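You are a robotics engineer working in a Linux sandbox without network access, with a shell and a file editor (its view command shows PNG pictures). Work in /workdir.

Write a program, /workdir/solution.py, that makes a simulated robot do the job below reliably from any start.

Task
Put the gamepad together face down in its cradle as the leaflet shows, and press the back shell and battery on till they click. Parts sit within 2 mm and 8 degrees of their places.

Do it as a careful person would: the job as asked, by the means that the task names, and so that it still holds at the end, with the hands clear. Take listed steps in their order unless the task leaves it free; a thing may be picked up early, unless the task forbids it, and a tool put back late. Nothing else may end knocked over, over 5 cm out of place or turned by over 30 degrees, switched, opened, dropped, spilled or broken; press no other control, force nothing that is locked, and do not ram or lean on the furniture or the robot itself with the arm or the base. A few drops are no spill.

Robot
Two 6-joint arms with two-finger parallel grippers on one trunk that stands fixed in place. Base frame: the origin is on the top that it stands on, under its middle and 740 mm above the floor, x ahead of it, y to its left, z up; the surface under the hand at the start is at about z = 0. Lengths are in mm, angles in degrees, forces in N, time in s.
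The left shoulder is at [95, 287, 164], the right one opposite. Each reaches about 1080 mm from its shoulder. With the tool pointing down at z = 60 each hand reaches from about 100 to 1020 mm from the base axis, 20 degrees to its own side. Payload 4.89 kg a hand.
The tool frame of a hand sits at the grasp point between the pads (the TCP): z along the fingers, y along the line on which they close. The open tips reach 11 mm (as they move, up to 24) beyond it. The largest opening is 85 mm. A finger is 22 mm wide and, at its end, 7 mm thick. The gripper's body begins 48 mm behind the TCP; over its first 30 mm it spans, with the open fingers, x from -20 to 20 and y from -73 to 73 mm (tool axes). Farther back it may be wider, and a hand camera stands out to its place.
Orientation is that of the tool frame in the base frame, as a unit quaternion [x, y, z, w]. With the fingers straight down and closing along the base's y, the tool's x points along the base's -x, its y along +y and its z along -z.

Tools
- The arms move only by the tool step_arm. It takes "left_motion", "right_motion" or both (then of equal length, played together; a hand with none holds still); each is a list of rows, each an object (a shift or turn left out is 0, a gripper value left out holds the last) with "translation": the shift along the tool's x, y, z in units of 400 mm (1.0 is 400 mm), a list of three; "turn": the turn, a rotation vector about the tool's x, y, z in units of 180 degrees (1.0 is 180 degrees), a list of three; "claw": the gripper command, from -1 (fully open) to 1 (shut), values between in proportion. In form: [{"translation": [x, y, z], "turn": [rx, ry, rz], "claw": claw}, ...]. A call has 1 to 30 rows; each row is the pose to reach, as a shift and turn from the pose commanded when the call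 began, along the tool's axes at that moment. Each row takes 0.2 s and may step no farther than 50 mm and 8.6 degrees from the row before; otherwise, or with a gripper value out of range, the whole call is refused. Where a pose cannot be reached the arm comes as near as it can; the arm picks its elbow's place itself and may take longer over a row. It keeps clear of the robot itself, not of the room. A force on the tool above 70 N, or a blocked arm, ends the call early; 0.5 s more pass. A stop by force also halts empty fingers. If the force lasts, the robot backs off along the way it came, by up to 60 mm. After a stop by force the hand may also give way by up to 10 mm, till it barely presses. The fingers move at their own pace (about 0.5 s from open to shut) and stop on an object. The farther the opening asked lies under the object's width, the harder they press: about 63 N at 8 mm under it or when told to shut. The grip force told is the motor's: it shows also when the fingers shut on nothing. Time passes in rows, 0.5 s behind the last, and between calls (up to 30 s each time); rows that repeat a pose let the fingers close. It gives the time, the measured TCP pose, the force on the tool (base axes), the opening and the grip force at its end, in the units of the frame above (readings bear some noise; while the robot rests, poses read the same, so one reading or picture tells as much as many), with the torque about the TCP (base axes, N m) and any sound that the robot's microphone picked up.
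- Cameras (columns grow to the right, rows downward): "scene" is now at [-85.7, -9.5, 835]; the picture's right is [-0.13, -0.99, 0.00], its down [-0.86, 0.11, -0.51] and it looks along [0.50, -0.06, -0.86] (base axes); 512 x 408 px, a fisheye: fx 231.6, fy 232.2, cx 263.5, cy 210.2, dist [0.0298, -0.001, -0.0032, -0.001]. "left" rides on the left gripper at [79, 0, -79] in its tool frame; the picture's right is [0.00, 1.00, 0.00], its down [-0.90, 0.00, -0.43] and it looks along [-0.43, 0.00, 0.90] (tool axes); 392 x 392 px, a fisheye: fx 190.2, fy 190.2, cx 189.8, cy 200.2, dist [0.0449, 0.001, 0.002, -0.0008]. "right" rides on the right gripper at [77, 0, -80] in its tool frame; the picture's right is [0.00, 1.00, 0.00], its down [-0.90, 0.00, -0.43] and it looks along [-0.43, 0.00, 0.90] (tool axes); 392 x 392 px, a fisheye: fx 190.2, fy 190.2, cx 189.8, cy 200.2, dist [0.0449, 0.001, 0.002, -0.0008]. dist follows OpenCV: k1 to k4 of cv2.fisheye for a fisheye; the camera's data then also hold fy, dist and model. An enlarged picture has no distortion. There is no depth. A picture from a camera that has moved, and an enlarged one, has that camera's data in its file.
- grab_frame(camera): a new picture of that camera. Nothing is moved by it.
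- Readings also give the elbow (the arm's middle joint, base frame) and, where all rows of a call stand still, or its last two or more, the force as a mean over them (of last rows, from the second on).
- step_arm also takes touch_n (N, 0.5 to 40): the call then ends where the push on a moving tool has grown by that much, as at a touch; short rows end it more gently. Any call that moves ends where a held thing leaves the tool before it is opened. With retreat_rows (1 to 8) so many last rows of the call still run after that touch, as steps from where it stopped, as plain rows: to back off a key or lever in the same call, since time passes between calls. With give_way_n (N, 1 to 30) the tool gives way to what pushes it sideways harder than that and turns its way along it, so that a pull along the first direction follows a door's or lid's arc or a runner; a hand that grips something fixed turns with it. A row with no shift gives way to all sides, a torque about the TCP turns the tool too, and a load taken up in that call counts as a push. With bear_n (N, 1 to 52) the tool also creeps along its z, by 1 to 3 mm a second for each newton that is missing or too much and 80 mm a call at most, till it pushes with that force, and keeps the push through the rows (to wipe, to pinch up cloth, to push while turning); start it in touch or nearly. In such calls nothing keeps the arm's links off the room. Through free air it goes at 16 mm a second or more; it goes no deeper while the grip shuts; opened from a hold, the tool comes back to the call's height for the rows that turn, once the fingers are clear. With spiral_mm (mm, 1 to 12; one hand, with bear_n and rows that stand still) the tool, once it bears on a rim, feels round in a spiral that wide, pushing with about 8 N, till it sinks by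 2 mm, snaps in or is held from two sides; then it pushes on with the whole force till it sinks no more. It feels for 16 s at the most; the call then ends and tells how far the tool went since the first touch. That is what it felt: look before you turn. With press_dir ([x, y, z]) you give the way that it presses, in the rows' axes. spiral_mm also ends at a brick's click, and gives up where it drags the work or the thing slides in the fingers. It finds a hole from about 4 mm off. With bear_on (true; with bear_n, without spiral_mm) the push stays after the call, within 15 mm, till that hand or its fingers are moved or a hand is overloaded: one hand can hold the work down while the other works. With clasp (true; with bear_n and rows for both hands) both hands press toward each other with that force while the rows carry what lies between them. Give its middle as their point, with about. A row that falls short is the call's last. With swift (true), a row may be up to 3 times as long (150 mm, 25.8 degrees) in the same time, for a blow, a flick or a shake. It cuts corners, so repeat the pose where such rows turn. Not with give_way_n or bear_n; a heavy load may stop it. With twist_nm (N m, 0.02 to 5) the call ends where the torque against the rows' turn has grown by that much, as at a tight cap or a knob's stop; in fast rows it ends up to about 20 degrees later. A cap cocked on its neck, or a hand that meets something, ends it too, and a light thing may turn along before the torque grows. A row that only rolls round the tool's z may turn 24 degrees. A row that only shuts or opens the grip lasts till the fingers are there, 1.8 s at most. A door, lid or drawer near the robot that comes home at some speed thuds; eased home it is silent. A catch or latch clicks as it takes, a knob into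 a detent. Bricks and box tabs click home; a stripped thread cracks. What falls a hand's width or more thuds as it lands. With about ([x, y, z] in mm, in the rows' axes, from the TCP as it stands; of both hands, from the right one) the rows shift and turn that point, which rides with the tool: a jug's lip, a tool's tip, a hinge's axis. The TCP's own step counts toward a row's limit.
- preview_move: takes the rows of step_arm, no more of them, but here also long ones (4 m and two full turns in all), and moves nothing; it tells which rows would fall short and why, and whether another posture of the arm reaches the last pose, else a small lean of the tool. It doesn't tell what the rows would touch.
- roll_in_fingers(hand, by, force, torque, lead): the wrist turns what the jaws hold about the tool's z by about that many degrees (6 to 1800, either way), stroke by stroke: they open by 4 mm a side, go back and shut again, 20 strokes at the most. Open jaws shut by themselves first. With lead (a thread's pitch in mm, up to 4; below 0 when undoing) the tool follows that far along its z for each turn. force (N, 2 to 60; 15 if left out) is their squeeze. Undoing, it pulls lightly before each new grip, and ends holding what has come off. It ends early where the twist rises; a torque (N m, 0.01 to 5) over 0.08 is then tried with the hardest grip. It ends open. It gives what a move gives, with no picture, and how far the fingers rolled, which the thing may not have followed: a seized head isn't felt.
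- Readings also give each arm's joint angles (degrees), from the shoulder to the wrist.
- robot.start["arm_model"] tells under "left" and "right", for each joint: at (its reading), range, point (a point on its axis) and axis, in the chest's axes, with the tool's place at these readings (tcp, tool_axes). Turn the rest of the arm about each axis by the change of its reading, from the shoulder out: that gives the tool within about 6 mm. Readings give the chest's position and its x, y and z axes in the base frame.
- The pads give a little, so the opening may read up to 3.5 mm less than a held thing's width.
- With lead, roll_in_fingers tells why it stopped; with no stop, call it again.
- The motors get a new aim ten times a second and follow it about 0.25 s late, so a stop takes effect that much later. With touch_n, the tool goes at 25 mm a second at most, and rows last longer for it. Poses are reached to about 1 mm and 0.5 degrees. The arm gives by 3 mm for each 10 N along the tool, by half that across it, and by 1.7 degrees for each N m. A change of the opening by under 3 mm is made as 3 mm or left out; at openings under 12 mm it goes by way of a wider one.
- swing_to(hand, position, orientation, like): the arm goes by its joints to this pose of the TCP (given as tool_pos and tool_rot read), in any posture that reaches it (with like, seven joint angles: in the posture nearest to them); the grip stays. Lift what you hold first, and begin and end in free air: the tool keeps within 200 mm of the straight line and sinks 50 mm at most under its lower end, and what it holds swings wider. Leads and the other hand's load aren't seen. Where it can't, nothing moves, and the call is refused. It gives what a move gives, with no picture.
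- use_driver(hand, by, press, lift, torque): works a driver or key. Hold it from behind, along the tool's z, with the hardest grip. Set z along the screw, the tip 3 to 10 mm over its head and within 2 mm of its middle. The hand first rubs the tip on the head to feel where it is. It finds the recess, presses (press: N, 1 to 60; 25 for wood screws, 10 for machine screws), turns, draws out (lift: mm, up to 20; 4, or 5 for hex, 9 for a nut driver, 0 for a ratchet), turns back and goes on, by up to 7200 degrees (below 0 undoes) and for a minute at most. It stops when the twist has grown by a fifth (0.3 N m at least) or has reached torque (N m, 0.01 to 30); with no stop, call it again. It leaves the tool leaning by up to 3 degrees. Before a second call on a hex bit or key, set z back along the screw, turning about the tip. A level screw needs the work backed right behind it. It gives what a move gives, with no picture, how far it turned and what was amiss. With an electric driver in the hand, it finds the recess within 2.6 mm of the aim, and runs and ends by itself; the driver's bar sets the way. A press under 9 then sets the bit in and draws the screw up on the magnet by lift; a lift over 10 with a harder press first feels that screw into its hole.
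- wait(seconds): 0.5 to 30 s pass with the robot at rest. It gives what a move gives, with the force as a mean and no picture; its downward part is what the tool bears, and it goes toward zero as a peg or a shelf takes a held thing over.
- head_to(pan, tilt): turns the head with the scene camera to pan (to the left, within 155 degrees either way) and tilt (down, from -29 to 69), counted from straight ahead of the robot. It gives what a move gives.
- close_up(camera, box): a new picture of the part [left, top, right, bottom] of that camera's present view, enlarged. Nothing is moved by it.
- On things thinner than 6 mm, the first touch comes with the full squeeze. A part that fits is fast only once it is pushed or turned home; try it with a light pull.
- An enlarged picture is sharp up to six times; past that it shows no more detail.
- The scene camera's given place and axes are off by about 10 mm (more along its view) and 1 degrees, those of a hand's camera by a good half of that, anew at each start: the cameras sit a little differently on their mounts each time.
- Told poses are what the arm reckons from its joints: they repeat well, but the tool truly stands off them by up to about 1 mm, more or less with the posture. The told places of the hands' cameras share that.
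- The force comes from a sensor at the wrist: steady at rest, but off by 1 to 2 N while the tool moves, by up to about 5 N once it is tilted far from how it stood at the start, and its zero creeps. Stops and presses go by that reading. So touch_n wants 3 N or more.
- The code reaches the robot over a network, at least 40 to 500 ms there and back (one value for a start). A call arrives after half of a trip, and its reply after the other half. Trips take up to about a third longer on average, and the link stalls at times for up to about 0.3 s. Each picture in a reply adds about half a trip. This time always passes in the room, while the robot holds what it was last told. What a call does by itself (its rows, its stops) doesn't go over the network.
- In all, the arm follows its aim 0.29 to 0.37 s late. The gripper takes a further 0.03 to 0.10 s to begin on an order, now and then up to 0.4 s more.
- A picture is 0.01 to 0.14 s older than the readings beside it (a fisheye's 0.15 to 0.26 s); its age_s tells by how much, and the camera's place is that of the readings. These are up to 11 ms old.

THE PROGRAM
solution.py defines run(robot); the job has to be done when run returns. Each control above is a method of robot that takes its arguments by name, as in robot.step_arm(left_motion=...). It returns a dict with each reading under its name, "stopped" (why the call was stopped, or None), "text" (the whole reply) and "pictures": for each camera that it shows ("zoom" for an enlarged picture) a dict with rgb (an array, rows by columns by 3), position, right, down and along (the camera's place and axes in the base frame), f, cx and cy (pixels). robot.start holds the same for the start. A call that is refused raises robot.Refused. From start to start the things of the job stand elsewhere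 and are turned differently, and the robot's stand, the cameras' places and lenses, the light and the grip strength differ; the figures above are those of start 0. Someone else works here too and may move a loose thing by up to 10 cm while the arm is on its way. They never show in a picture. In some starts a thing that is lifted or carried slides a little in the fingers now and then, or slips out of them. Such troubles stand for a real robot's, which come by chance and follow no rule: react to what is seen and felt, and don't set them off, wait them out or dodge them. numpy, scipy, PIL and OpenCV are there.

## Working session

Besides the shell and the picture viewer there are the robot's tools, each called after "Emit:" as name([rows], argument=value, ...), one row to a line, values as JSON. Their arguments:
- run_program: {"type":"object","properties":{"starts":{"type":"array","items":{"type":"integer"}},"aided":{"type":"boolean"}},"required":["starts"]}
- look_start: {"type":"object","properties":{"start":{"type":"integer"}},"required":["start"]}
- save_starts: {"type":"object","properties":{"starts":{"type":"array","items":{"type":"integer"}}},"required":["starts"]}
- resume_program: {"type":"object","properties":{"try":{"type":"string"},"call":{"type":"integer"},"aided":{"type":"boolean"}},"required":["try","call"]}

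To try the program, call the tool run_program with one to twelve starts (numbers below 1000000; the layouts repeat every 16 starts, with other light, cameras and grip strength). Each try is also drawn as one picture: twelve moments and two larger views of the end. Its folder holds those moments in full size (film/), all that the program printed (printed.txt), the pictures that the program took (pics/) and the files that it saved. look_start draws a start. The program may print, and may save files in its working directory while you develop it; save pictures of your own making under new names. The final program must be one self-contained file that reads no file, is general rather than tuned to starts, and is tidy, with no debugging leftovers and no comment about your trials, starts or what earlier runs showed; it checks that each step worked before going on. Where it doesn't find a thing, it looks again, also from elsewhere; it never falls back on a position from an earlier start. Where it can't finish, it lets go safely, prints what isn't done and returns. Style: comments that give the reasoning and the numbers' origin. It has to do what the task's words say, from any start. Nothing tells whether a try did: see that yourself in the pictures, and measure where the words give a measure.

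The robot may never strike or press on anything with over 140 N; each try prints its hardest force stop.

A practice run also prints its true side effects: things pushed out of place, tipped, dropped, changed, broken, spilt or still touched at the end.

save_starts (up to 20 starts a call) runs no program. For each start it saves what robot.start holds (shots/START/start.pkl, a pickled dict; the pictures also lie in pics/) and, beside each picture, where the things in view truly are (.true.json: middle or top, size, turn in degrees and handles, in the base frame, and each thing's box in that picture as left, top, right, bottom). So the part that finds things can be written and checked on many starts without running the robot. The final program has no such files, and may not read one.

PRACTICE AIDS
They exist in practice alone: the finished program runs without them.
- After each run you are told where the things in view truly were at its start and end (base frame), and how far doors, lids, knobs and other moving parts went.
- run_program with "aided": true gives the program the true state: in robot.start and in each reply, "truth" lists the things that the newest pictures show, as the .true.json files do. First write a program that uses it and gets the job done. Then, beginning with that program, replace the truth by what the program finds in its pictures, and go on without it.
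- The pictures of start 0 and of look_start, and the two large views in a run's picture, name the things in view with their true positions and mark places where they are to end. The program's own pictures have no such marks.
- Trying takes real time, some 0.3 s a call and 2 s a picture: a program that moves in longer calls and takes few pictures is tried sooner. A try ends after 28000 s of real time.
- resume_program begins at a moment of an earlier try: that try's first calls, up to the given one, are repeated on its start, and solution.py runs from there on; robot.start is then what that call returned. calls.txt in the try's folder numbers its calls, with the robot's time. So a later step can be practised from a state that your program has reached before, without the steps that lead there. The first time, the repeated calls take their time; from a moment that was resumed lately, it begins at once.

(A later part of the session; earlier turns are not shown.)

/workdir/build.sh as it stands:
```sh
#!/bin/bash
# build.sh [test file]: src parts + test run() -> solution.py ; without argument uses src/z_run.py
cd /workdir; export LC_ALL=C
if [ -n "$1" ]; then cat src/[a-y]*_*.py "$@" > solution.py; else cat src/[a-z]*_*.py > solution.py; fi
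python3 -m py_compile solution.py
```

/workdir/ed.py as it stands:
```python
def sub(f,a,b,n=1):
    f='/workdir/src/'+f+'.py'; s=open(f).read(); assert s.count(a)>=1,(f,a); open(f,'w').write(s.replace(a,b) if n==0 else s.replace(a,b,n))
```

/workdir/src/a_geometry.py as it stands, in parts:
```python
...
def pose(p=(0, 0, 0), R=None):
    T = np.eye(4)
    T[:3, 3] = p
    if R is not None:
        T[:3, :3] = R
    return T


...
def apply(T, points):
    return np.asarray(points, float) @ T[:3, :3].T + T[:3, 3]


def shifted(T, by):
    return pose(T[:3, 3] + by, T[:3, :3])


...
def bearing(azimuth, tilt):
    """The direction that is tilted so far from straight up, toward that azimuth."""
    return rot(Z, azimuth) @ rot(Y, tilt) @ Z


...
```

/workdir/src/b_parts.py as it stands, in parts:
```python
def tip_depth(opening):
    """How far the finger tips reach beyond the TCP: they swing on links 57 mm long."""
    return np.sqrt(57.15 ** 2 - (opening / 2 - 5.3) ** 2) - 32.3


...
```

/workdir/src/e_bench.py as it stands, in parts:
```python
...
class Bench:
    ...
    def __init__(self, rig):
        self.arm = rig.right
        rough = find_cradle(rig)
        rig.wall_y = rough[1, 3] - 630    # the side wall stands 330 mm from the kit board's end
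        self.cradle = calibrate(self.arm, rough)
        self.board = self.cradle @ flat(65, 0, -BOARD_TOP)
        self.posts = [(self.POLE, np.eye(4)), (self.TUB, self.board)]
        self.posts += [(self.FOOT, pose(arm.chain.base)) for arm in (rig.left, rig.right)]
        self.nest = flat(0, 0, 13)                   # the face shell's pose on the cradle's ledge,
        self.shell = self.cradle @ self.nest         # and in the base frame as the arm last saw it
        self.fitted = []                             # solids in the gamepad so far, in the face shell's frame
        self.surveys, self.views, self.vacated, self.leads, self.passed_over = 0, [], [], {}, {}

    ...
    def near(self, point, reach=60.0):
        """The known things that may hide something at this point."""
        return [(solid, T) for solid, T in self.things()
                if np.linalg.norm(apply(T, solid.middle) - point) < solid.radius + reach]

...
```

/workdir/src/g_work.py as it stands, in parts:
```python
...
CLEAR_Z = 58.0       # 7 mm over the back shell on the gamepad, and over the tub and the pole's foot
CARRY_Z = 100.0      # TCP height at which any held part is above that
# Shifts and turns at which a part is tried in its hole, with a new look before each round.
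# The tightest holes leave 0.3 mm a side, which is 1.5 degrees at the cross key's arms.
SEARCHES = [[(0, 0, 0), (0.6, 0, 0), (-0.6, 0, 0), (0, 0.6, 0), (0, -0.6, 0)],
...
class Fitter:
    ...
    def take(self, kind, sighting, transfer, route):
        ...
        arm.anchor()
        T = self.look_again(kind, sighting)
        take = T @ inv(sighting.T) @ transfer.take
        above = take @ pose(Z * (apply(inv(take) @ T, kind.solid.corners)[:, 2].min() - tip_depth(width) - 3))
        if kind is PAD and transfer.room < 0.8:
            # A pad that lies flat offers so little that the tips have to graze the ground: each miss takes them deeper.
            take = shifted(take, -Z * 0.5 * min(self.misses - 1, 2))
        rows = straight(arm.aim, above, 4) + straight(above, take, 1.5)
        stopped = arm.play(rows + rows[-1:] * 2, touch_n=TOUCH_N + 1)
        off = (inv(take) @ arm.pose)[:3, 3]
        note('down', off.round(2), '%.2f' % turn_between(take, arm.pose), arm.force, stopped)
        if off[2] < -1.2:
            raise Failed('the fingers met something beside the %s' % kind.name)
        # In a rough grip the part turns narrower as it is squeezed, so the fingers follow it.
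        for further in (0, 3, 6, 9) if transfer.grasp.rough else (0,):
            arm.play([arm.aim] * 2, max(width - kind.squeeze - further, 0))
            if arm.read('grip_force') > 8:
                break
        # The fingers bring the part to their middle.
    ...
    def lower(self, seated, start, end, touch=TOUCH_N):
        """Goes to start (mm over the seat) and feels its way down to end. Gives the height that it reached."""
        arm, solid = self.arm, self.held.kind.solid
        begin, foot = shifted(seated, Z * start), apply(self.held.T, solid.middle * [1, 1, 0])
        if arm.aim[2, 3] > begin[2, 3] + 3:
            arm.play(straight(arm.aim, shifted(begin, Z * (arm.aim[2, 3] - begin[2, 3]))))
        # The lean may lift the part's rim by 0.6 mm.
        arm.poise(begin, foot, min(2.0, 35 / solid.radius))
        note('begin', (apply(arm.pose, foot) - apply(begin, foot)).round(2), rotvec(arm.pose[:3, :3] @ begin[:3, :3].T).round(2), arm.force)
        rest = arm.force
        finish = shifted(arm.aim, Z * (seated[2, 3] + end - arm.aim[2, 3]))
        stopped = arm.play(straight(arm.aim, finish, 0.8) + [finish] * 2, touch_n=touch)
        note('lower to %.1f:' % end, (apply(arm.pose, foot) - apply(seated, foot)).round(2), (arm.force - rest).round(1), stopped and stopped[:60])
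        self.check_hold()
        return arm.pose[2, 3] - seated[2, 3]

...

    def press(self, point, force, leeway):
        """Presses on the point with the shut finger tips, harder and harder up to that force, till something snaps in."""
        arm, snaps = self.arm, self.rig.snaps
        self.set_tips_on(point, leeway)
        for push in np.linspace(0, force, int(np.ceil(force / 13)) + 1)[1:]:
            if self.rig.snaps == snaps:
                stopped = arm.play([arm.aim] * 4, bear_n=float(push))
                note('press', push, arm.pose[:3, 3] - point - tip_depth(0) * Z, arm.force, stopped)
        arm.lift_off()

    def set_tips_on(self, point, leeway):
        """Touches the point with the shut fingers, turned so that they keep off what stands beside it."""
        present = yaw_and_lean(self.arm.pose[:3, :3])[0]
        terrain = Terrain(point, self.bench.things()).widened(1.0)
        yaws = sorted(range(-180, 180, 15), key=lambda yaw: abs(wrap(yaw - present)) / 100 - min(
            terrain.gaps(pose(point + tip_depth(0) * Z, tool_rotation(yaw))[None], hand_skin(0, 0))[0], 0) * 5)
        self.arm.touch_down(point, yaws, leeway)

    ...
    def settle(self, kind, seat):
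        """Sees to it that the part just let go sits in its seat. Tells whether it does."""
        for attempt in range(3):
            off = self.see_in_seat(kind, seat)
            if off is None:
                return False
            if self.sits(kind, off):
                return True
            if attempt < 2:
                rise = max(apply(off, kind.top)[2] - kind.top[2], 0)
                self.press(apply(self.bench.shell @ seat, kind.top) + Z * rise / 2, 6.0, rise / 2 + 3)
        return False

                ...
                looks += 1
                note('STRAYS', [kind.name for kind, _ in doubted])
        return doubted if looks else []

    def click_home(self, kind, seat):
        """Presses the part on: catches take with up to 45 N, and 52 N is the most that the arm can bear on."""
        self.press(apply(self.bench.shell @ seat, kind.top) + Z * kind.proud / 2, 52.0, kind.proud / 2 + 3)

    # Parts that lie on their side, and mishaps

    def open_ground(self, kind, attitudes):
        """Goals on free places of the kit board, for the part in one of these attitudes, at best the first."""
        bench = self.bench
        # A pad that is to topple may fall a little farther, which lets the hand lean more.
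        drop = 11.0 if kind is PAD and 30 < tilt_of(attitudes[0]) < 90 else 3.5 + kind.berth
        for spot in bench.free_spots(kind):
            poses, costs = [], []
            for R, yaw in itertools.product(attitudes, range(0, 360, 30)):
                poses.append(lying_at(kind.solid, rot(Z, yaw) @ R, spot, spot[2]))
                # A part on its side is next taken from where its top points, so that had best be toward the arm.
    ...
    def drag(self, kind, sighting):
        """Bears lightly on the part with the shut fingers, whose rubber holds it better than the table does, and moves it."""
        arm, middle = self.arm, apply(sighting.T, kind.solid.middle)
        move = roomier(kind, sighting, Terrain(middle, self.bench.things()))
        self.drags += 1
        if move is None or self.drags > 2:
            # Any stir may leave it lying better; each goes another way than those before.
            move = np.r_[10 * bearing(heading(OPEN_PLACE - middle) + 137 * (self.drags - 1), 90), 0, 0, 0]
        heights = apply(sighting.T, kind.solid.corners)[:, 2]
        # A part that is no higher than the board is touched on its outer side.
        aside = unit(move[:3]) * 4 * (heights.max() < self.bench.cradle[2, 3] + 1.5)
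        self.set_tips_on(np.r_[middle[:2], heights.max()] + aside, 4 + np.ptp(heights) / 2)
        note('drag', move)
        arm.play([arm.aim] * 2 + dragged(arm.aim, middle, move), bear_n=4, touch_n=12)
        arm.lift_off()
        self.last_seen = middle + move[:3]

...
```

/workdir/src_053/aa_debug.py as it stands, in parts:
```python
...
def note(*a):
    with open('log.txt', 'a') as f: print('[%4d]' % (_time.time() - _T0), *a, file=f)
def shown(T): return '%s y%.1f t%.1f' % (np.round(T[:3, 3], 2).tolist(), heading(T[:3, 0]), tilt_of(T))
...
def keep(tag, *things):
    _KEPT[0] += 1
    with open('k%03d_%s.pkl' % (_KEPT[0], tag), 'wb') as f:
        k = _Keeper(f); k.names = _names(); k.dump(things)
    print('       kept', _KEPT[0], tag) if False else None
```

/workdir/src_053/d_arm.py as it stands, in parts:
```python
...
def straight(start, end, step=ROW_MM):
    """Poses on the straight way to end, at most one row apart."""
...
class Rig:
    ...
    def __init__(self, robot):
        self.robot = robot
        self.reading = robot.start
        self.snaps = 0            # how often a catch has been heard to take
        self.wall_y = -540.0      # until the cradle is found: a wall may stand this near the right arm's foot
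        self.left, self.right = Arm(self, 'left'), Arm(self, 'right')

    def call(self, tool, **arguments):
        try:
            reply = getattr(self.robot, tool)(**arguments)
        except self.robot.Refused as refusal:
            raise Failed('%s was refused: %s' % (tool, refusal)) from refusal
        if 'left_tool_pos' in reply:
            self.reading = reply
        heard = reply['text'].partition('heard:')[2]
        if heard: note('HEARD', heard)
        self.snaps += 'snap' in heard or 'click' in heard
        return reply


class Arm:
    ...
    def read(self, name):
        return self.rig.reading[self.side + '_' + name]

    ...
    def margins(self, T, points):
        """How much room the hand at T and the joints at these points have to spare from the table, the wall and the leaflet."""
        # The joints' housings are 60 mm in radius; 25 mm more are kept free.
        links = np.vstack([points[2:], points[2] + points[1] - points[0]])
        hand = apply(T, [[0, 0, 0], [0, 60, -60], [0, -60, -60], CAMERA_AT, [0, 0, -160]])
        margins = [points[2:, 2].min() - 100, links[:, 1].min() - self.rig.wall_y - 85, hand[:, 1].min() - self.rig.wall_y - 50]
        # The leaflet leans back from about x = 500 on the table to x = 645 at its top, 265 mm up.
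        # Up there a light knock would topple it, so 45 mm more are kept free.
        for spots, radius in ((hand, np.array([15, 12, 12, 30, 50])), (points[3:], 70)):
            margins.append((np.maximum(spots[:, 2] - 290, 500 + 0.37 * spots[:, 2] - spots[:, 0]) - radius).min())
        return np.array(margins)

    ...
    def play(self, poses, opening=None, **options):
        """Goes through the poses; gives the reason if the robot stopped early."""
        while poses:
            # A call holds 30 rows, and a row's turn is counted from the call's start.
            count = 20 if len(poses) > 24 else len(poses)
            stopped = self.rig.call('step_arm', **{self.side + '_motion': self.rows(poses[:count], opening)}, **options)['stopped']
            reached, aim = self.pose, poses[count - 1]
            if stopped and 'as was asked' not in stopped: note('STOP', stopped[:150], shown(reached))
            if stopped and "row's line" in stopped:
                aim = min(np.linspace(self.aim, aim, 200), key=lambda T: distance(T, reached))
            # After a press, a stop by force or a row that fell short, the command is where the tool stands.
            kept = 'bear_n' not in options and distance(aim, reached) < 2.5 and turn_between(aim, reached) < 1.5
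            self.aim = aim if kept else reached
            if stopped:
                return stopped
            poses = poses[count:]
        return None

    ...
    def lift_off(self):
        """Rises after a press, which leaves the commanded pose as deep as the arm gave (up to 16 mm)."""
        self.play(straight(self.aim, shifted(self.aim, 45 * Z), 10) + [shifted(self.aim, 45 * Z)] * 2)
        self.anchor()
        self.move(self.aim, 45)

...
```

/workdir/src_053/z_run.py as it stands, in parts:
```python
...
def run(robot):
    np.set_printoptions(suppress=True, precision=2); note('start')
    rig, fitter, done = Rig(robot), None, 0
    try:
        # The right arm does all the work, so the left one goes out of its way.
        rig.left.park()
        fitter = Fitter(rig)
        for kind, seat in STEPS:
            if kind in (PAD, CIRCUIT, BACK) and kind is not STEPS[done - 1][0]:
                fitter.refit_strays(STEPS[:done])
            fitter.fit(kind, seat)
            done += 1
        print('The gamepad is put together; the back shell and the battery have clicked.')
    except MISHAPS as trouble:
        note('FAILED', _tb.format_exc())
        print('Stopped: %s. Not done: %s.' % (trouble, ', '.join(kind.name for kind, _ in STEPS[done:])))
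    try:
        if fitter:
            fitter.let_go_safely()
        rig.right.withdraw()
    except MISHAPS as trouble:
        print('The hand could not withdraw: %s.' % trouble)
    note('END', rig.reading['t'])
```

Emit:
resume_program(try="053_start446", call=665)

```text
start 446: the program ran to its end; ended at 967 s after 5 calls; force stops 0; side effects: gp rear is still touched; picture: runs/054_start446/film.png
truly, at the start (base frame, mm): gamepad face shell middle [397.0, 56.0, 26.0], turned -85.0 degrees; cross key middle [337.0, 168.0, 16.0], turned -61.0 degrees; orange gamepad button middle [175.0, 73.0, 6.0], turned -94.0 degrees; green gamepad button middle [145.0, 137.0, 6.0], turned -4.0 degrees; blue gamepad button middle [219.0, 154.0, 16.0], turned -174.0 degrees; menu key strip middle [133.0, -166.0, 6.0], turned 31.0 degrees; small vibration motor middle [312.0, 121.0, 19.0], turned 168.0 degrees; small vibration motor middle [225.0, 60.0, 19.0], turned 102.0 degrees; rubber contact pad middle [228.0, -245.0, 21.0], turned -90.0 degrees; rubber contact pad middle [228.0, -310.0, 21.0], turned -90.0 degrees; gamepad circuit board middle [300.0, -310.0, 23.0], turned -90.0 degrees; gamepad back shell middle [405.0, -247.0, 19.0], turned 109.0 degrees; clip-on battery middle [430.0, -74.0, 17.0], turned -74.0 degrees; fuses case middle [667.0, 242.0, 32.0], turned -92.0 degrees; gamepad leaflet middle [601.0, -125.0, 133.0], turned -95.0 degrees; springs case middle [660.0, 410.0, 32.0], turned -87.0 degrees
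truly, at the end (base frame, mm): gamepad face shell middle [256.0, -109.0, 33.0], turned -90.0 degrees; cross key middle [262.0, -157.0, 26.0], turned -88.0 degrees; blue gamepad button middle [261.0, -74.0, 26.0], turned 53.0 degrees; small vibration motor middle [230.0, -162.0, 34.0], turned 154.0 degrees; small vibration motor middle [229.0, -56.0, 34.0], turned -4.0 degrees; rubber contact pad middle [262.0, -157.0, 35.0], turned -1.0 degrees; rubber contact pad middle [262.0, -61.0, 35.0], turned 90.0 degrees; gamepad circuit board middle [263.0, -109.0, 41.0], turned -90.0 degrees; gamepad back shell middle [256.0, -109.0, 43.0], turned -90.0 degrees; clip-on battery middle [430.0, -74.0, 17.0], turned -74.0 degrees; gamepad cradle middle [255.0, -110.0, 20.0], turned -90.0 degrees; gamepad kit board middle [320.0, -110.0, 10.0], turned -90.0 degrees; gamepad leaflet middle [601.0, -125.0, 133.0], turned -95.0 degrees; duster middle [299.0, 335.0, 23.0], its own corners [[287.0, 423.0, 25.0], [280.0, 337.0, 5.0], [260.0, 279.0, 10.0], [378.0, 336.0, 6.0]], 19% lying open; rag tub middle [290.0, 335.0, 20.0], turned -90.0 degrees
rest [-0.3  0.1  1. ] [268.0, -109.1, 73.1]
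13 [268.2, -109.1, 72.4] [-2.7, -1.9, 13.4] None 
26 [268.3, -109.2, 72.1] [-4.9, -1.6, 25.1] None 
39 [268.3, -109.1, 71.9] [-5.1, -4.0, 38.9] None 
52 [268.4, -109.1, 71.5] [-4.7, -4.3, 51.3] None 
52 [268.4, -109.2, 71.5] [-4.1, -2.2, 51.0] None
```

```bash
cd /workdir && cat > solution.py <<'E'
import numpy as np
from scipy.spatial.transform import Rotation
def run(robot):
    r = robot.start
    for push in (13, 26, 39, 52, 13, 39, 52, -1):
        rows = [{'translation': [0, 0, 0]}] * 4
        if push < 0:
            push = 45
            rows = [{'translation': [2 * np.cos(a) / 400, 2 * np.sin(a) / 400, 0]} for a in np.linspace(0, 2 * np.pi, 12)] + rows
        r = robot.step_arm(right_motion=rows, bear_n=push)
        heard = r['text'].partition('heard:')[2]
        print(push, r['right_tool_pos'], r['right_force'], r['right_ft_torque'], r['stopped'], heard[:30])
        if heard: break
E
```

```text
(no output)
```

Emit:
resume_program(try="053_start446", call=665)

```text
start 446: the program ran to its end; ended at 974 s after 8 calls; force stops 0; side effects: gp rear is still touched; picture: runs/055_start446/film.png
truly, at the start (base frame, mm): gamepad face shell middle [397.0, 56.0, 26.0], turned -85.0 degrees; cross key middle [337.0, 168.0, 16.0], turned -61.0 degrees; orange gamepad button middle [175.0, 73.0, 6.0], turned -94.0 degrees; green gamepad button middle [145.0, 137.0, 6.0], turned -4.0 degrees; blue gamepad button middle [219.0, 154.0, 16.0], turned -174.0 degrees; menu key strip middle [133.0, -166.0, 6.0], turned 31.0 degrees; small vibration motor middle [312.0, 121.0, 19.0], turned 168.0 degrees; small vibration motor middle [225.0, 60.0, 19.0], turned 102.0 degrees; rubber contact pad middle [228.0, -245.0, 21.0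], turned -90.0 degrees; rubber contact pad middle [228.0, -310.0, 21.0], turned -90.0 degrees; gamepad circuit board middle [300.0, -310.0, 23.0], turned -90.0 degrees; gamepad back shell middle [405.0, -247.0, 19.0], turned 109.0 degrees; clip-on battery middle [430.0, -74.0, 17.0], turned -74.0 degrees; fuses case middle [667.0, 242.0, 32.0], turned -92.0 degrees; gamepad leaflet middle [601.0, -125.0, 133.0], turned -95.0 degrees; springs case middle [660.0, 410.0, 32.0], turned -87.0 degrees
truly, at the end (base frame, mm): gamepad face shell middle [256.0, -109.0, 33.0], turned -90.0 degrees; gamepad back shell middle [257.0, -109.0, 43.0], turned -90.0 degrees; clip-on battery middle [430.0, -74.0, 17.0], turned -74.0 degrees; gamepad cradle middle [255.0, -110.0, 20.0], turned -90.0 degrees; gamepad kit board middle [320.0, -110.0, 10.0], turned -90.0 degrees; gamepad leaflet middle [601.0, -125.0, 133.0], turned -95.0 degrees; duster middle [299.0, 335.0, 23.0], its own corners [[287.0, 423.0, 25.0], [280.0, 337.0, 5.0], [260.0, 279.0, 10.0], [378.0, 336.0, 6.0]], 19% lying open; rag tub middle [290.0, 335.0, 20.0], turned -90.0 degrees
13 [268.2, -109.1, 72.5] [-2.7, -2.1, 12.2] [-0.07, 0.08, 0.01] None 
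26 [268.3, -109.0, 72.1] [-5.6, -4.3, 25.6] [-0.08, 0.12, 0.01] None 
39 [268.5, -108.9, 72.0] [-7.5, -3.4, 37.1] [-0.09, 0.21, -0.03] None 
52 [268.6, -108.9, 71.7] [-10.1, -6.2, 50.4] [-0.02, 0.25, -0.02] None 
13 [268.5, -109.0, 72.5] [-2.8, 0.2, 14.5] [-0.02, 0.06, -0.01] None 
39 [268.6, -108.9, 72.0] [-7.6, -3.7, 37.1] [-0.03, 0.2, -0.02] None 
52 [268.7, -108.9, 71.7] [-10.1, -6.5, 50.6] [0.04, 0.23, -0.03] None 
45 [268.8, -108.7, 71.7] [-6.6, -6.3, 45.1] [0.03, 0.09, 0.0] None
```

```bash
cd /workdir && for d in runs/052_* runs/053_*; do n=$(sed -n '/===== back/,/===== batt/p' $d/log.txt | grep -c "] press"); echo "${d#runs/} p$n $(sed -n '/===== back/,/===== batt/p' $d/log.txt | grep 'lower to' | tail -1 | sed 's/.*: \[/[/; s/stopped.*//') $(grep 'CHECK back' $d/log.txt | tail -1 | sed 's/.*shell//; s/support.*//') $(grep 'CHECK circ' $d/log.txt | tail -1 | sed 's/.*board//; s/support.*//')"; done | sed 's/  */ /g; s/start//' | sort -k2
```

```text
052_4005 p0 
053_210002 p2 [ 0.2 -0.02 3.03] [-0.1 -0.2 1.4] [ 0.29 -0.2 1.75] [-0.7 -0.5 -0.2] [ 0.09 -0.18 -0.04] [-0.2 -0.3 -0.1] 
053_3215 p2 [-0.01 -0.42 1.59] [-0.3 0.3 0.9] [-0.07 -0.22 1.18] [-0. -0.2 -0. ] [ 0.13 -0.12 -0.22] [ 0.2 -0.5 0.1] 
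053_540012 p2 [-0.15 0.26 2. ] [ 0.5 -0.3 0.8] [-0.09 -0.1 1.06] [-0.1 -0.1 -0. ] [ 0.03 -0.2 -0.14] [ 0. -0.4 -0. ] 
052_600010 p2 [-0.58 0.07 2.46] [0.1 0.3 1.3] [-0.57 -0.08 1.59] [ 0.2 -0.2 -0.1] [ 0.01 -0.06 -0.2 ] [ 0.2 -0.6 -0.3] 
052_80013 p2 [0.15 0.09 1.76] [ 0.2 -0.5 0.8] [-0.58 -0.15 1.24] [-0.2 0.2 -0.2] [ 0.07 -0.24 -0.1 ] [-0.1 -0.5 0.4] 
053_870000 p2 [0.38 0.47 2.14] [0.6 0.3 0.7] [0.53 0.23 1.46] [-0.1 -0.4 0.1] [ 0.07 -0.1 0.06] [-0. -0.2 0. ] 
053_320007 p3 [ 0.02 -0.35 1.53] [ 0.3 -0.7 0.3] [ 0.05 -0.16 1.33] [-0.2 -0.1 0.3] [ 0.01 -0.18 0.01] [-0.2 -0.4 0.1] 
052_30006 p3 [ 0.03 -0.13 1.48] [0. 0.1 1.1] [-0.23 -0.28 1.14] [ 0.1 -0.4 -0. ] [ 0.08 0.14 -0.03] [ 0.2 -0.3 0.1] 
053_980004 p3 [ 0.17 -0.27 2.27] [0.1 0.6 1.5] [-0.02 -0.17 1.68] [-0.6 -0.6 -0.3] [ 0.11 -0.15 0.02] [-0. -0.1 0. ] 
053_100005 p3 [ 0.33 -0.18 2.02] [ 0.2 -0.3 1.1] [ 0.22 -0.13 1.67] [ 0.3 -0.4 -0.1] [ 0.02 -0.09 -0.18] [-0.2 -0.9 0.1] 
053_760006 p3 [-0.02 0.28 1.94] [ 0.1 -0.1 1.1] [0.01 0.37 1.36] [-0. -0.1 -0.2] [ 0.03 -0.22 -0.13] [ 0. -0.4 0.4] 
052_50008 p3 [-0.13 -0.45 1.61] [-0.3 -0.2 0.9] [0.04 0.16 1.33] [ 0.3 -0.4 0.2] [ 0.06 -0.18 0.05] [-0.1 -0.3 -0. ] 
052_20003 p3 [-0.15 -0.16 1.76] [0.3 0.1 1.3] [0.02 0.29 1.19] [ 0.1 -0.2 0.1] [ 0.02 -0.14 -0.02] [-0. -0.2 0.1] 
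052_1008 p3 [0.05 0.18 1.52] [ 0. -0.3 0.5] [ 0.45 -0.17 1.35] [ 0. -0.4 0.2] [-0. 0.11 -0.13] [ 0.3 -0.1 0.1] 
053_12011 p3 [0.08 0.17 1.43] [-0.3 -0.2 1.4] [0.05 0.35 1. ] [ 0. -0.2 0.2] [-0.01 0.02 -0.28] [ 0.2 -0.1 -0.2] 
053_650001 p3 [0.14 0.42 1.77] [-0.1 0.2 0.7] [0.4 0. 0.79] [-0.1 -0.3 0. ] [ 0.1 -0.19 -0.15] [ 0.3 -0.2 0.1] 
052_7003 p3 [0.17 0.24 1.93] [-0.6 0.3 1.4] [0.09 0.04 1.29] [-0.1 0. -0.1] [-0.08 -0.05 -0.38] [-0.1 -0.9 -0.1] 
052_1007 p3 [0.21 0.04 1.93] [0.1 0.2 0.9] [ 0.42 -0.25 1.11] [-0.3 -0.2 0.1] [-0. 0.03 -0.29] [ 0.2 -0.5 -0.1] 
052_900014 p3 [0.23 0.28 2.16] [-0.3 -0.2 1. ] [0.44 0.16 1.27] [-0.3 -0.2 0.2] [-0. 0.18 -0.32] [ 0.4 -0.8 0.4] 
053_430009 p4 [-0.23 -0.14 1.98] [-0.7 0.2 0.6] [ 0.1 -0.02 1.73] [-0.5 -0.5 -0.2] [ 0.09 -0.25 -0.2 ] [ 0.2 -0.3 -0. ] 
052_2001 p6 [0.37 0.11 2.18] [0.1 0.3 1. ] [0.23 0.18 1.61] [ 0.4 -0.7 0.2] [ 0.03 -0.18 -0.01] [-0.2 -0.6 0. ] 
053_446 p7 [-0.09 -0.26 2.21] [-0.3 -0.1 0.8] [-0.12 0.11 1.7 ] [ 0.9 -0.6 0.3] [ 0.05 0.06 -0.41] [ 0.2 -0.9 -0.2] 
052_300004 p7 [0.12 0.21 2.15] [0.4 0.1 0.9] [0.07 0.01 1.71] [ 0.5 -0.7 0.2] [ 0.06 -0.09 -0.47] [ 0.1 -0.7 0.1] 
```

```bash
cd /workdir && cat > solution.py <<'E'
import numpy as np
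from scipy.spatial.transform import Rotation
def run(robot):
    r = robot.start
    for push in (-1, 13, 26, 39, 52):
        rows = [{'translation': [0, 0, 0]}] * 4
        if push < 0:
            push = 4
            rows = rows[:2] + [{'translation': [1.5 * np.cos(a) / 400, 1.5 * np.sin(a) / 400, 0]} for a in np.linspace(0, 2 * np.pi, 13)] + rows
        r = robot.step_arm(right_motion=rows, bear_n=push)
        heard = r['text'].partition('heard:')[2]
        print(push, r['right_tool_pos'], r['right_force'], r['right_ft_torque'], r['stopped'], heard[:30])
        if heard: break
E
```

```text
(no output)
```

Emit:
resume_program(try="053_start446", call=665)

```text
start 446: the program ran to its end; ended at 969 s after 4 calls; force stops 0; side effects: gp rear is still touched; picture: runs/056_start446/film.png
truly, at the start (base frame, mm): gamepad face shell middle [397.0, 56.0, 26.0], turned -85.0 degrees; cross key middle [337.0, 168.0, 16.0], turned -61.0 degrees; orange gamepad button middle [175.0, 73.0, 6.0], turned -94.0 degrees; green gamepad button middle [145.0, 137.0, 6.0], turned -4.0 degrees; blue gamepad button middle [219.0, 154.0, 16.0], turned -174.0 degrees; menu key strip middle [133.0, -166.0, 6.0], turned 31.0 degrees; small vibration motor middle [312.0, 121.0, 19.0], turned 168.0 degrees; small vibration motor middle [225.0, 60.0, 19.0], turned 102.0 degrees; rubber contact pad middle [228.0, -245.0, 21.0], turned -90.0 degrees; rubber contact pad middle [228.0, -310.0, 21.0], turned -90.0 degrees; gamepad circuit board middle [300.0, -310.0, 23.0], turned -90.0 degrees; gamepad back shell middle [405.0, -247.0, 19.0], turned 109.0 degrees; clip-on battery middle [430.0, -74.0, 17.0], turned -74.0 degrees; fuses case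 middle [667.0, 242.0, 32.0], turned -92.0 degrees; gamepad leaflet middle [601.0, -125.0, 133.0], turned -95.0 degrees; springs case middle [660.0, 410.0, 32.0], turned -87.0 degrees
truly, at the end (base frame, mm): gamepad face shell middle [255.0, -109.0, 33.0], turned -90.0 degrees; gamepad back shell middle [255.0, -109.0, 42.0], turned -90.0 degrees; clip-on battery middle [430.0, -74.0, 17.0], turned -74.0 degrees; gamepad cradle middle [255.0, -110.0, 20.0], turned -90.0 degrees; gamepad kit board middle [320.0, -110.0, 10.0], turned -90.0 degrees; gamepad leaflet middle [601.0, -125.0, 133.0], turned -95.0 degrees; duster middle [299.0, 335.0, 23.0], its own corners [[287.0, 423.0, 25.0], [280.0, 337.0, 5.0], [260.0, 279.0, 10.0], [378.0, 336.0, 6.0]], 19% lying open; rag tub middle [290.0, 335.0, 20.0], turned -90.0 degrees
4 [267.9, -109.1, 72.3] [-0.3, 0.6, 3.8] [-0.06, -0.03, 0.02] None 
13 [268.3, -109.2, 72.1] [-1.2, 1.3, 11.8] [-0.04, 0.01, 0.02] None 
26 [268.7, -109.2, 71.9] [-4.7, -0.7, 26.1] [-0.09, 0.08, 0.02] None 
39 [268.3, -109.2, 70.6] [-8.1, -5.9, 38.9] [-0.14, 0.19, 0.02] None  snap
```

```bash
cd /workdir && cat > e.py <<'E'
from ed import sub
s=open('src/g_work.py').read()
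a=s.index('    def press(self, point, force, leeway):'); b=s.index('    def set_tips_on')
s=s[:a]+s[b:]
a=s.index('    def click_home'); b=s.index('    # Parts that lie on their side')
s=s[:a]+'''    def click_home(self, kind, seat):
        """Presses the part on with the shut finger tips, harder and harder till it is heard to snap in."""
        arm, snaps = self.arm, self.rig.snaps
        self.set_tips_on(apply(self.bench.shell @ seat, kind.top) + Z * kind.proud / 2, kind.proud / 2 + 3)
        # Stirred within its play under a light push, it slips off any edge on which it would jam.
        stir = [shifted(arm.aim, 1.5 * bearing(azimuth, 90)) for azimuth in range(0, 361, 30)]
        arm.play([arm.aim] * 2 + stir + [arm.aim] * 4, bear_n=LIGHT_N)
        # Push fits take with up to 45 N, and 52 N is the most that the arm can bear on with.
        for push in (13, 26, 39, 52):
            if self.rig.snaps == snaps:
                arm.play([arm.aim] * 4, bear_n=push)
                note('press', float(push), arm.pose[:3, 3] - apply(self.bench.shell @ seat, kind.top) - tip_depth(0) * Z, arm.force)
        arm.lift_off()

'''+s[b:]
open('src/g_work.py','w').write(s)
sub('g_work','''                self.press(apply(self.bench.shell @ seat, kind.top) + Z * rise / 2, 6.0, rise / 2 + 3)
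''','''                self.set_tips_on(apply(self.bench.shell @ seat, kind.top) + Z * rise / 2, rise / 2 + 3)
                self.arm.play([self.arm.aim] * 4, bear_n=LIGHT_N + 2)
                note('nudge', self.arm.force)
                self.arm.lift_off()
''')
sub('g_work','bear_n=4, touch_n=12','bear_n=LIGHT_N, touch_n=3 * LIGHT_N')
sub('g_work','CARRY_Z = 100.0      # TCP height at which any held part is above that\n','CARRY_Z = 100.0      # TCP height at which any held part is above that\nLIGHT_N = 4.0        # a push under which a part still slides, a little over what the wrist\'s sensor can tell\n')
sub('g_work','''        stopped = arm.play(rows + rows[-1:] * 2, touch_n=TOUCH_N + 1)''','''        arm.play(rows + rows[-1:] * 2, touch_n=TOUCH_N + 1)''')
sub('g_work',"arm.force, stopped)","arm.force, self.rig.reading['stopped'])")
sub('g_work',"        rest = arm.force\n","        rest = arm.force  #D\n")
sub('g_work',"        stopped = arm.play(straight(arm.aim, finish, 0.8)","        arm.play(straight(arm.aim, finish, 0.8)")
sub('g_work',"stopped and stopped[:60])","(self.rig.reading['stopped'] or 'None')[:60])")
sub('d_arm',"        if heard: note('HEARD', heard)\n","        if heard: note('HEARD', heard)  #D\n")
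sub('d_arm',"note('STOP', stopped[:150], shown(reached))\n","note('STOP', stopped[:150], shown(reached))  #D\n")
sub('z_run',"note('start')\n","note('start')  #D\n")
sub('d_arm',"""        self.wall_y = -540.0      # until the cradle is found: a wall may stand this near the right arm's foot
""","""        # Till the cradle tells where the bench is, the side wall and the leaflet are taken to stand this near.
        self.wall_y, self.leaflet_x = -540.0, 500.0
""")
sub('d_arm',"""        # The leaflet leans back from about x = 500 on the table to x = 645 at its top, 265 mm up.
        # Up there a light knock would topple it, so 45 mm more are kept free.
        for spots, radius in ((hand, np.array([15, 12, 12, 30, 50])), (points[3:], 70)):
            margins.append((np.maximum(spots[:, 2] - 290, 500 + 0.37 * spots[:, 2] - spots[:, 0]) - radius).min())
""","""        # The leaflet is 265 mm high and leans back by 145 mm. At its top a light knock
        # would topple it, so there 45 mm more are kept free.
        for spots, radius in ((hand, np.array([15, 12, 12, 30, 50])), (points[3:], 70)):
            before = self.rig.leaflet_x + (145 - 45) / 265 * spots[:, 2] - spots[:, 0]
            margins.append((np.maximum(spots[:, 2] - 290, before) - radius).min())
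""")
sub('e_bench',"""        rig.wall_y = rough[1, 3] - 630    # the side wall stands 330 mm from the kit board's end
""","""        # The side wall is 330 mm from the kit board's end, and the leaflet stands 50 mm behind its far edge.
        rig.wall_y, rig.leaflet_x = rough[1, 3] - 630, rough[0, 3] + 245
""")
E
python3 e.py; ./build.sh
cat > final.sh <<'E'
#!/bin/bash
# final.sh: solution.py without the debugging lines
cd /workdir; export LC_ALL=C
cat $(ls src/[a-z]*_*.py | grep -v aa_debug) | grep -v '^ *\(note\|keep\)(\|#D$' > solution.py
python3 -m py_compile solution.py; grep -n "note(\|keep(\|_tb\|shown(" solution.py
E
chmod +x final.sh; ./final.sh; python3 -m pyflakes solution.py 2>&1 | head; python3 -m pylint --version 2>&1 | head -1; awk '{print length}' solution.py | sort -n | awk '{a[NR]=$1} END{print a[NR], a[int(NR*.99)], a[int(NR*.95)], NR}'; awk 'length>120' solution.py | wc -l
```

```text
python3.13: No module named pyflakes
python3.13: No module named pylint
149 128 112 2360
59
```

```bash
cd /workdir && cp solution.py /tmp/before.py && cat > unused.py <<'E'
import ast,re,sys
src=open('solution.py').read(); t=ast.parse(src)
words=re.findall(r'[A-Za-z_]\w*',src)
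loads={n.id for n in ast.walk(t) if isinstance(n,ast.Name) and isinstance(n.ctx,ast.Load)}|{n.attr for n in ast.walk(t) if isinstance(n,ast.Attribute) and isinstance(n.ctx,ast.Load)}
for n in ast.walk(t):
    if isinstance(n,(ast.FunctionDef,ast.ClassDef)) and n.name not in loads and not n.name.startswith('__'): print('unused def',n.name)
    if isinstance(n,ast.Attribute) and isinstance(n.ctx,ast.Store) and n.attr not in loads: print('unused attr',n.attr,n.lineno)
    if isinstance(n,ast.FunctionDef):
        l={m.id for m in ast.walk(n) if isinstance(m,ast.Name) and isinstance(m.ctx,ast.Load)}
        for m in ast.walk(n):
            if isinstance(m,ast.Name) and isinstance(m.ctx,ast.Store) and m.id not in l and m.id!='_': print('unused local',m.id,m.lineno)
        for a in n.args.args:
            if a.arg not in l and a.arg!='self': print('unused arg',a.arg,n.name)
for n in t.body:
    if isinstance(n,ast.Assign):
        for m in ast.walk(n):
            if isinstance(m,ast.Name) and isinstance(m.ctx,ast.Store) and m.id not in loads: print('unused global',m.id)
E
python3 unused.py; python3 - <<'E'
import ast
t=ast.parse(open('/workdir/solution.py').read())
print([n.name for n in ast.walk(t) if isinstance(n,(ast.FunctionDef,ast.ClassDef)) and not ast.get_docstring(n) and not n.name.startswith('__')])
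E
```

```text
unused def run
unused def force
unused local lean 1051
unused local attempt 2292
['unit', 'rotvec', 'pose', 'inv', 'apply', 'shifted', 'flat', 'heading', 'angle_between', 'distance', 'turn_between', 'tilt_of', 'wrap', 'levelled', 'arc', 'circle', 'rectangle', 'cross', 'face_shell', 'cradle', 'back_shell', 'circuit_board', 'contact_pad', 'battery', 'button', 'motor', 'cross_key', 'menu_strip', 'shoulder_key', 'sample', 'nudged', 'judged', 'Arm', 'find_cradle', 'box_skin', 'leans', 'Fitter', 'run', '_fill_voxels', '_edges_of', 'contains', 'eye', 'smooth', 'silhouette', 'project', 'px_per_mm', 'inside', 'without', 'changed', 'misses', 'fitted', 'call', 'force', 'read', 'pose', 'joints', 'opening', 'rows', 'go', 'move', 'travel', 'feel_height', 'told_camera', 'grab', 'misses', 'cells', 'at', 'widened', 'gamepad', 'kit', 'things', 'in_sight', 'take', 'holding', 'check_hold', 'put_in', 'let_go', 'off_seat']
```

```bash
cd /workdir && for f in src/[a-z]_*.py; do grep -nv '^ *\(note\|keep\)(\|#D$' $f | awk -v f=${f#src/} '{n=index($0,":"); if (length($0)-n>120) print substr(f,1,1) $0}'; done | sed 's/: */: /'
```

```text
b41: prisms = [(shell_outline(), 0, 2.5, holes + home + plus), (wall, 2.5, 10.2), (rectangle(37, 39, -25, 25), 2.5, 10.2),
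b57: cheek = np.vstack([[[39.5, 58], [48, 58]], arc(40, 78, 8, 0, 90), arc(-40, 78, 8, 90, 180), [[-48, 28]], pocket[::-1]])
b58: return Solid([(rectangle(-51.8, 51.8, -89.8, 89.8), 0, 7.6), (rectangle(-48, 48, -86, 86, 8), 7.6, 13, [shell_outline(-4)]),
b63: return Solid([(shell_outline(), 0, 14), (rectangle(-7, 31, -31, 31, 1.5), 14, 18, [rectangle(-4.5, 28.5, -28.5, 28.5)])],
b70: (rectangle(-17.5, -12.5, 45.5, 54.5), 1.6, 5), (rectangle(-17.5, -12.5, -54.5, -45.5), 1.6, 5)], 1.0, 0.3)
b103: return Solid([(rectangle(-5.75, -0.65, -17.9, 17.9), 0, 9.9), (rectangle(-0.65, 5.75, -14, 14), 0, 9.9)], 0.8, fillet=0.8)
b176: for colour, ranges in (('green', (112, 136, 0.5, 1, 0.15, 9)), ('white', PALE), ('orange', (12, 35, 0.45, 1, 0.2, 9)),
b183: [Pinch(29, (0, 0), (8, 11.5), flat(0, 0, 0, turn), (0, -3, 3, -6, 6), abs(turn) / 60) for turn in range(-30, 46, 15)]
b195: [Pinch(42, (0, 0), (0, PAD_THICKNESS), flat(0, 0, 0, turn), (0, -3, 3, -6, 6, -8.5, 8.5), abs(turn) / 30) for turn in range(-20, 21, 10)],
b200: + [Pinch(5, (-4.5, 4.5), (1.6, 5), flat(-15, y, 0, 90), (0, -7.5, 7.5), 3.0, stub=True) for y in (50, -50)]
c40: mask |= ((h - h0) % 360 <= ((h1 - h0) % 360 or 360)) & (s >= s0) & (s * v <= s1 * v + 0.015) & (v >= v0) & (v <= v1)
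c215: step = robust_step(here, jacobian, weights, reach, *((weights.sum() * 0.03 ** 2 + 1e-6, so_far) if likely else ()))
c285: super().__init__({'rgb': image, 'f': eye[2] - BOARD_TOP, 'cx': eye[1] - self.low[1], 'cy': eye[0] - self.low[0]},
c380: shares = [sample(picture.coloured([BRASS]).astype(np.float32), picture.project(ends)).mean(1) for picture in pictures]
c409: fits += [fitted(rough.T) for rough in search_pose(pictures, solid, guesses, shifts, blur, colours=kind.colours)[:3]]
c416: fits = [fitted(rough.T) for rough in search_pose(pictures, solid, guesses, shifts, blur, colours=kind.colours)[:3]]
c427: level = fitted(nudged(best.T, apply(best.T, solid.middle), np.r_[0, 0, 0, rotvec(turn_onto(best.T[:3, 2], Z))]), LEVEL)
d189: """How much room the hand at T and the joints at these points have to spare from the table, the wall and the leaflet."""
d193: margins = [points[2:, 2].min() - 100, links[:, 1].min() - self.rig.wall_y - 85, hand[:, 1].min() - self.rig.wall_y - 50]
d233: back = [shifted(T, Z * max(0, min(height, here[2, 3] + 10 * k) - T[2, 3])) for k, T in enumerate(self.came_by[::-1])]
d236: routes = (route for route in routes if all(map(clear_of_pole, route)) and self.trace(route + onward) is not None)
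d248: """Asks the robot at which of these poses, counted from 0, it would first meet itself or its stand; else None."""
d272: stopped = self.rig.call('step_arm', **{self.side + '_motion': self.rows(poses[:count], opening)}, **options)['stopped']
d292: """Goes to T. Poses are reached to half a millimetre each way; for this point (in tool axes), a slight lean makes that up."""
d322: """Sets the shut finger tips on something whose top is within leeway of the point, in the first yaw that serves."""
d324: over, under = (pose(point + Z * (tip_depth(0) + rise), tool_rotation(yaw)) for rise in (leeway + 2, -leeway))
d391: roomy = view.tool[2, 3] > HOVER_Z and np.linalg.norm((view.tool[:3, 3] - self.chain.base)[:2]) > FOOT_ROOM
d423: route = self.plan(pose(self.chain.base + rot(Z, azimuth) @ [400, 0, height], tool_rotation(azimuth)), height=height)
e40: for yaw, azimuth, tilt in ((0, 180, 25), (0, 0, 15), (-60, 60, 25), (60, 270, 30), (120, 250, 20), (180, 0, 30), (180, 120, 15)):
e56: correction, T = reconcile(pictures, T, arm.feel_height(floor, yaw + np.array([0, -40, 40, -80, 80]), 7) - CRADLE_FLOOR)
e68: return np.r_[np.ravel(offs), x[:3] / 6, x[3:6] / 0.6, (x[8] - BOARD_TOP) / 3 if felt is None else (x[8] - felt) / 0.01]
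e138: POLE = Solid([(circle(0, 0, 49), 0, 50), (circle(0, 0, 34), 50, 500), (rectangle(-40, 78, -36, 36), 85, 110)], 20.0, 5.0)
e197: known = self.posts + self.vacated + (self.kit()[1:] if self.surveys < 2 else [(STANDS, self.board)] + self.gamepad()[1:])
e204: guesses = [lying_at(kind.solid, R, spot, level) for roll in kind.rolls for R in kind.attitudes(roll)]
e210: doubted = x > 145 or any(np.linalg.norm((middle - other)[:2]) < 12 for other in self.passed_over.get(kind, ()))
e211: leads.append((judged([view.source], kind, fit).score + view.stands_alone(kind, fit.T) - 0.3 * doubted, middle))
e279: """How far a part that rests on the table or the kit board seems to be over it; None if it rests on something else."""
e288: share = np.mean(sorted(refit([picture], kind.solid, fit.T, doubt(0.3, 0.3), others).share for picture in pictures)[-2:])
e292: # Heights are seen to about a millimetre: a fit that dips deeper into the board or the table is of something flatter.
e297: if any(solid is kind.solid and np.linalg.norm(apply(T, solid.middle) - middle) < 5 for solid, T in self.gamepad()):
e299: if kind.solid is BUTTON and max(BUTTONS.values(), key=lambda other: colour_match(pictures, other, fit.T)[0]) is not kind:
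e326: cells = np.vstack([view.low + np.argwhere(view.without(view.foreign, self.cleared() + self.kit()[1:])) for view in self.views])
f64: """Grips on whatever stands out of a part as it lies at T. The squeeze may turn it, so they only serve to move it."""
f84: cost = 9 / np.clip(hold, 1, 7) + 6 * askew + 0.05 * max(np.abs(side[:, 0] - offset).min() for side in sides) ** 2
f116: """A grip with the tool's poses for taking the part and for putting it down, and the room under the fingers at the first."""
f157: grip = pose(np.r_[middle[:2], apply(T, solid.corners)[:, 2].max() - 6 + tip_depth(width)], tool_rotation(heading(closing) - 90))
g47: if any(turn_between(transfer.take, T) < 14 and distance(transfer.take, T) < 25 for T in refused + self.shunned):
g151: if not height_known and (fit.support < 0.25 or np.linalg.norm(apply(fit.T, middle) - apply(expected, middle)) > 1.0):
g152: guesses = [tool @ nudged(held.T, apply(held.T, middle), np.r_[0, 0, 0, 0, pitch, 0]) for pitch in range(-24, 25, 6)]
g155: starts = [expected] + [rough.T for rough in search_pose(pictures, held.kind.solid, guesses, slides, 1.0)[:2]]
g192: fit = fit_pose(pictures, solid, T, doubt((0.4, 0.4, 0.2), (0.05, 0.05, 0.3)), (1.0, 0.7, 0.5, 0.4), others, likely=True)
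g289: """Looks at the part that was just put in; gives its pose in the seat's frame, or None if it does not show there."""
g306: guesses = [nudged(shifted(place, 5 * Z), apply(place, solid.middle), np.r_[0, 0, 0, rotvec(R)]) for R in [np.eye(3)] + tilts]
g308: raised = max((refit(pictures, solid, guess.T, 2 * ways, others) for guess in rough[:2]), key=lambda fit: fit.support)
g325: """Whether a part that is so far off its seat is in it. The job allows 2 mm and 8 degrees; looking errs a little."""
g329: return np.linalg.norm(shift[:2]) < 1.4 and -2.5 < shift[2] < 1.3 + kind.proud and turn < min(6.0, 150 / kind.solid.radius)
g356: halves = [arm.zoom(apply(bench.shell, FACE.solid.corners[FACE.solid.corners[:, 1] * sign > -20]), 5) for sign in (1, -1)]
g420: """Bears lightly on the part with the shut fingers, whose rubber holds it better than the table does, and moves it."""
g454: self.last_seen[2] = Terrain(self.last_seen, self.bench.things()).at(self.last_seen) + held.kind.solid.middle[2]
```

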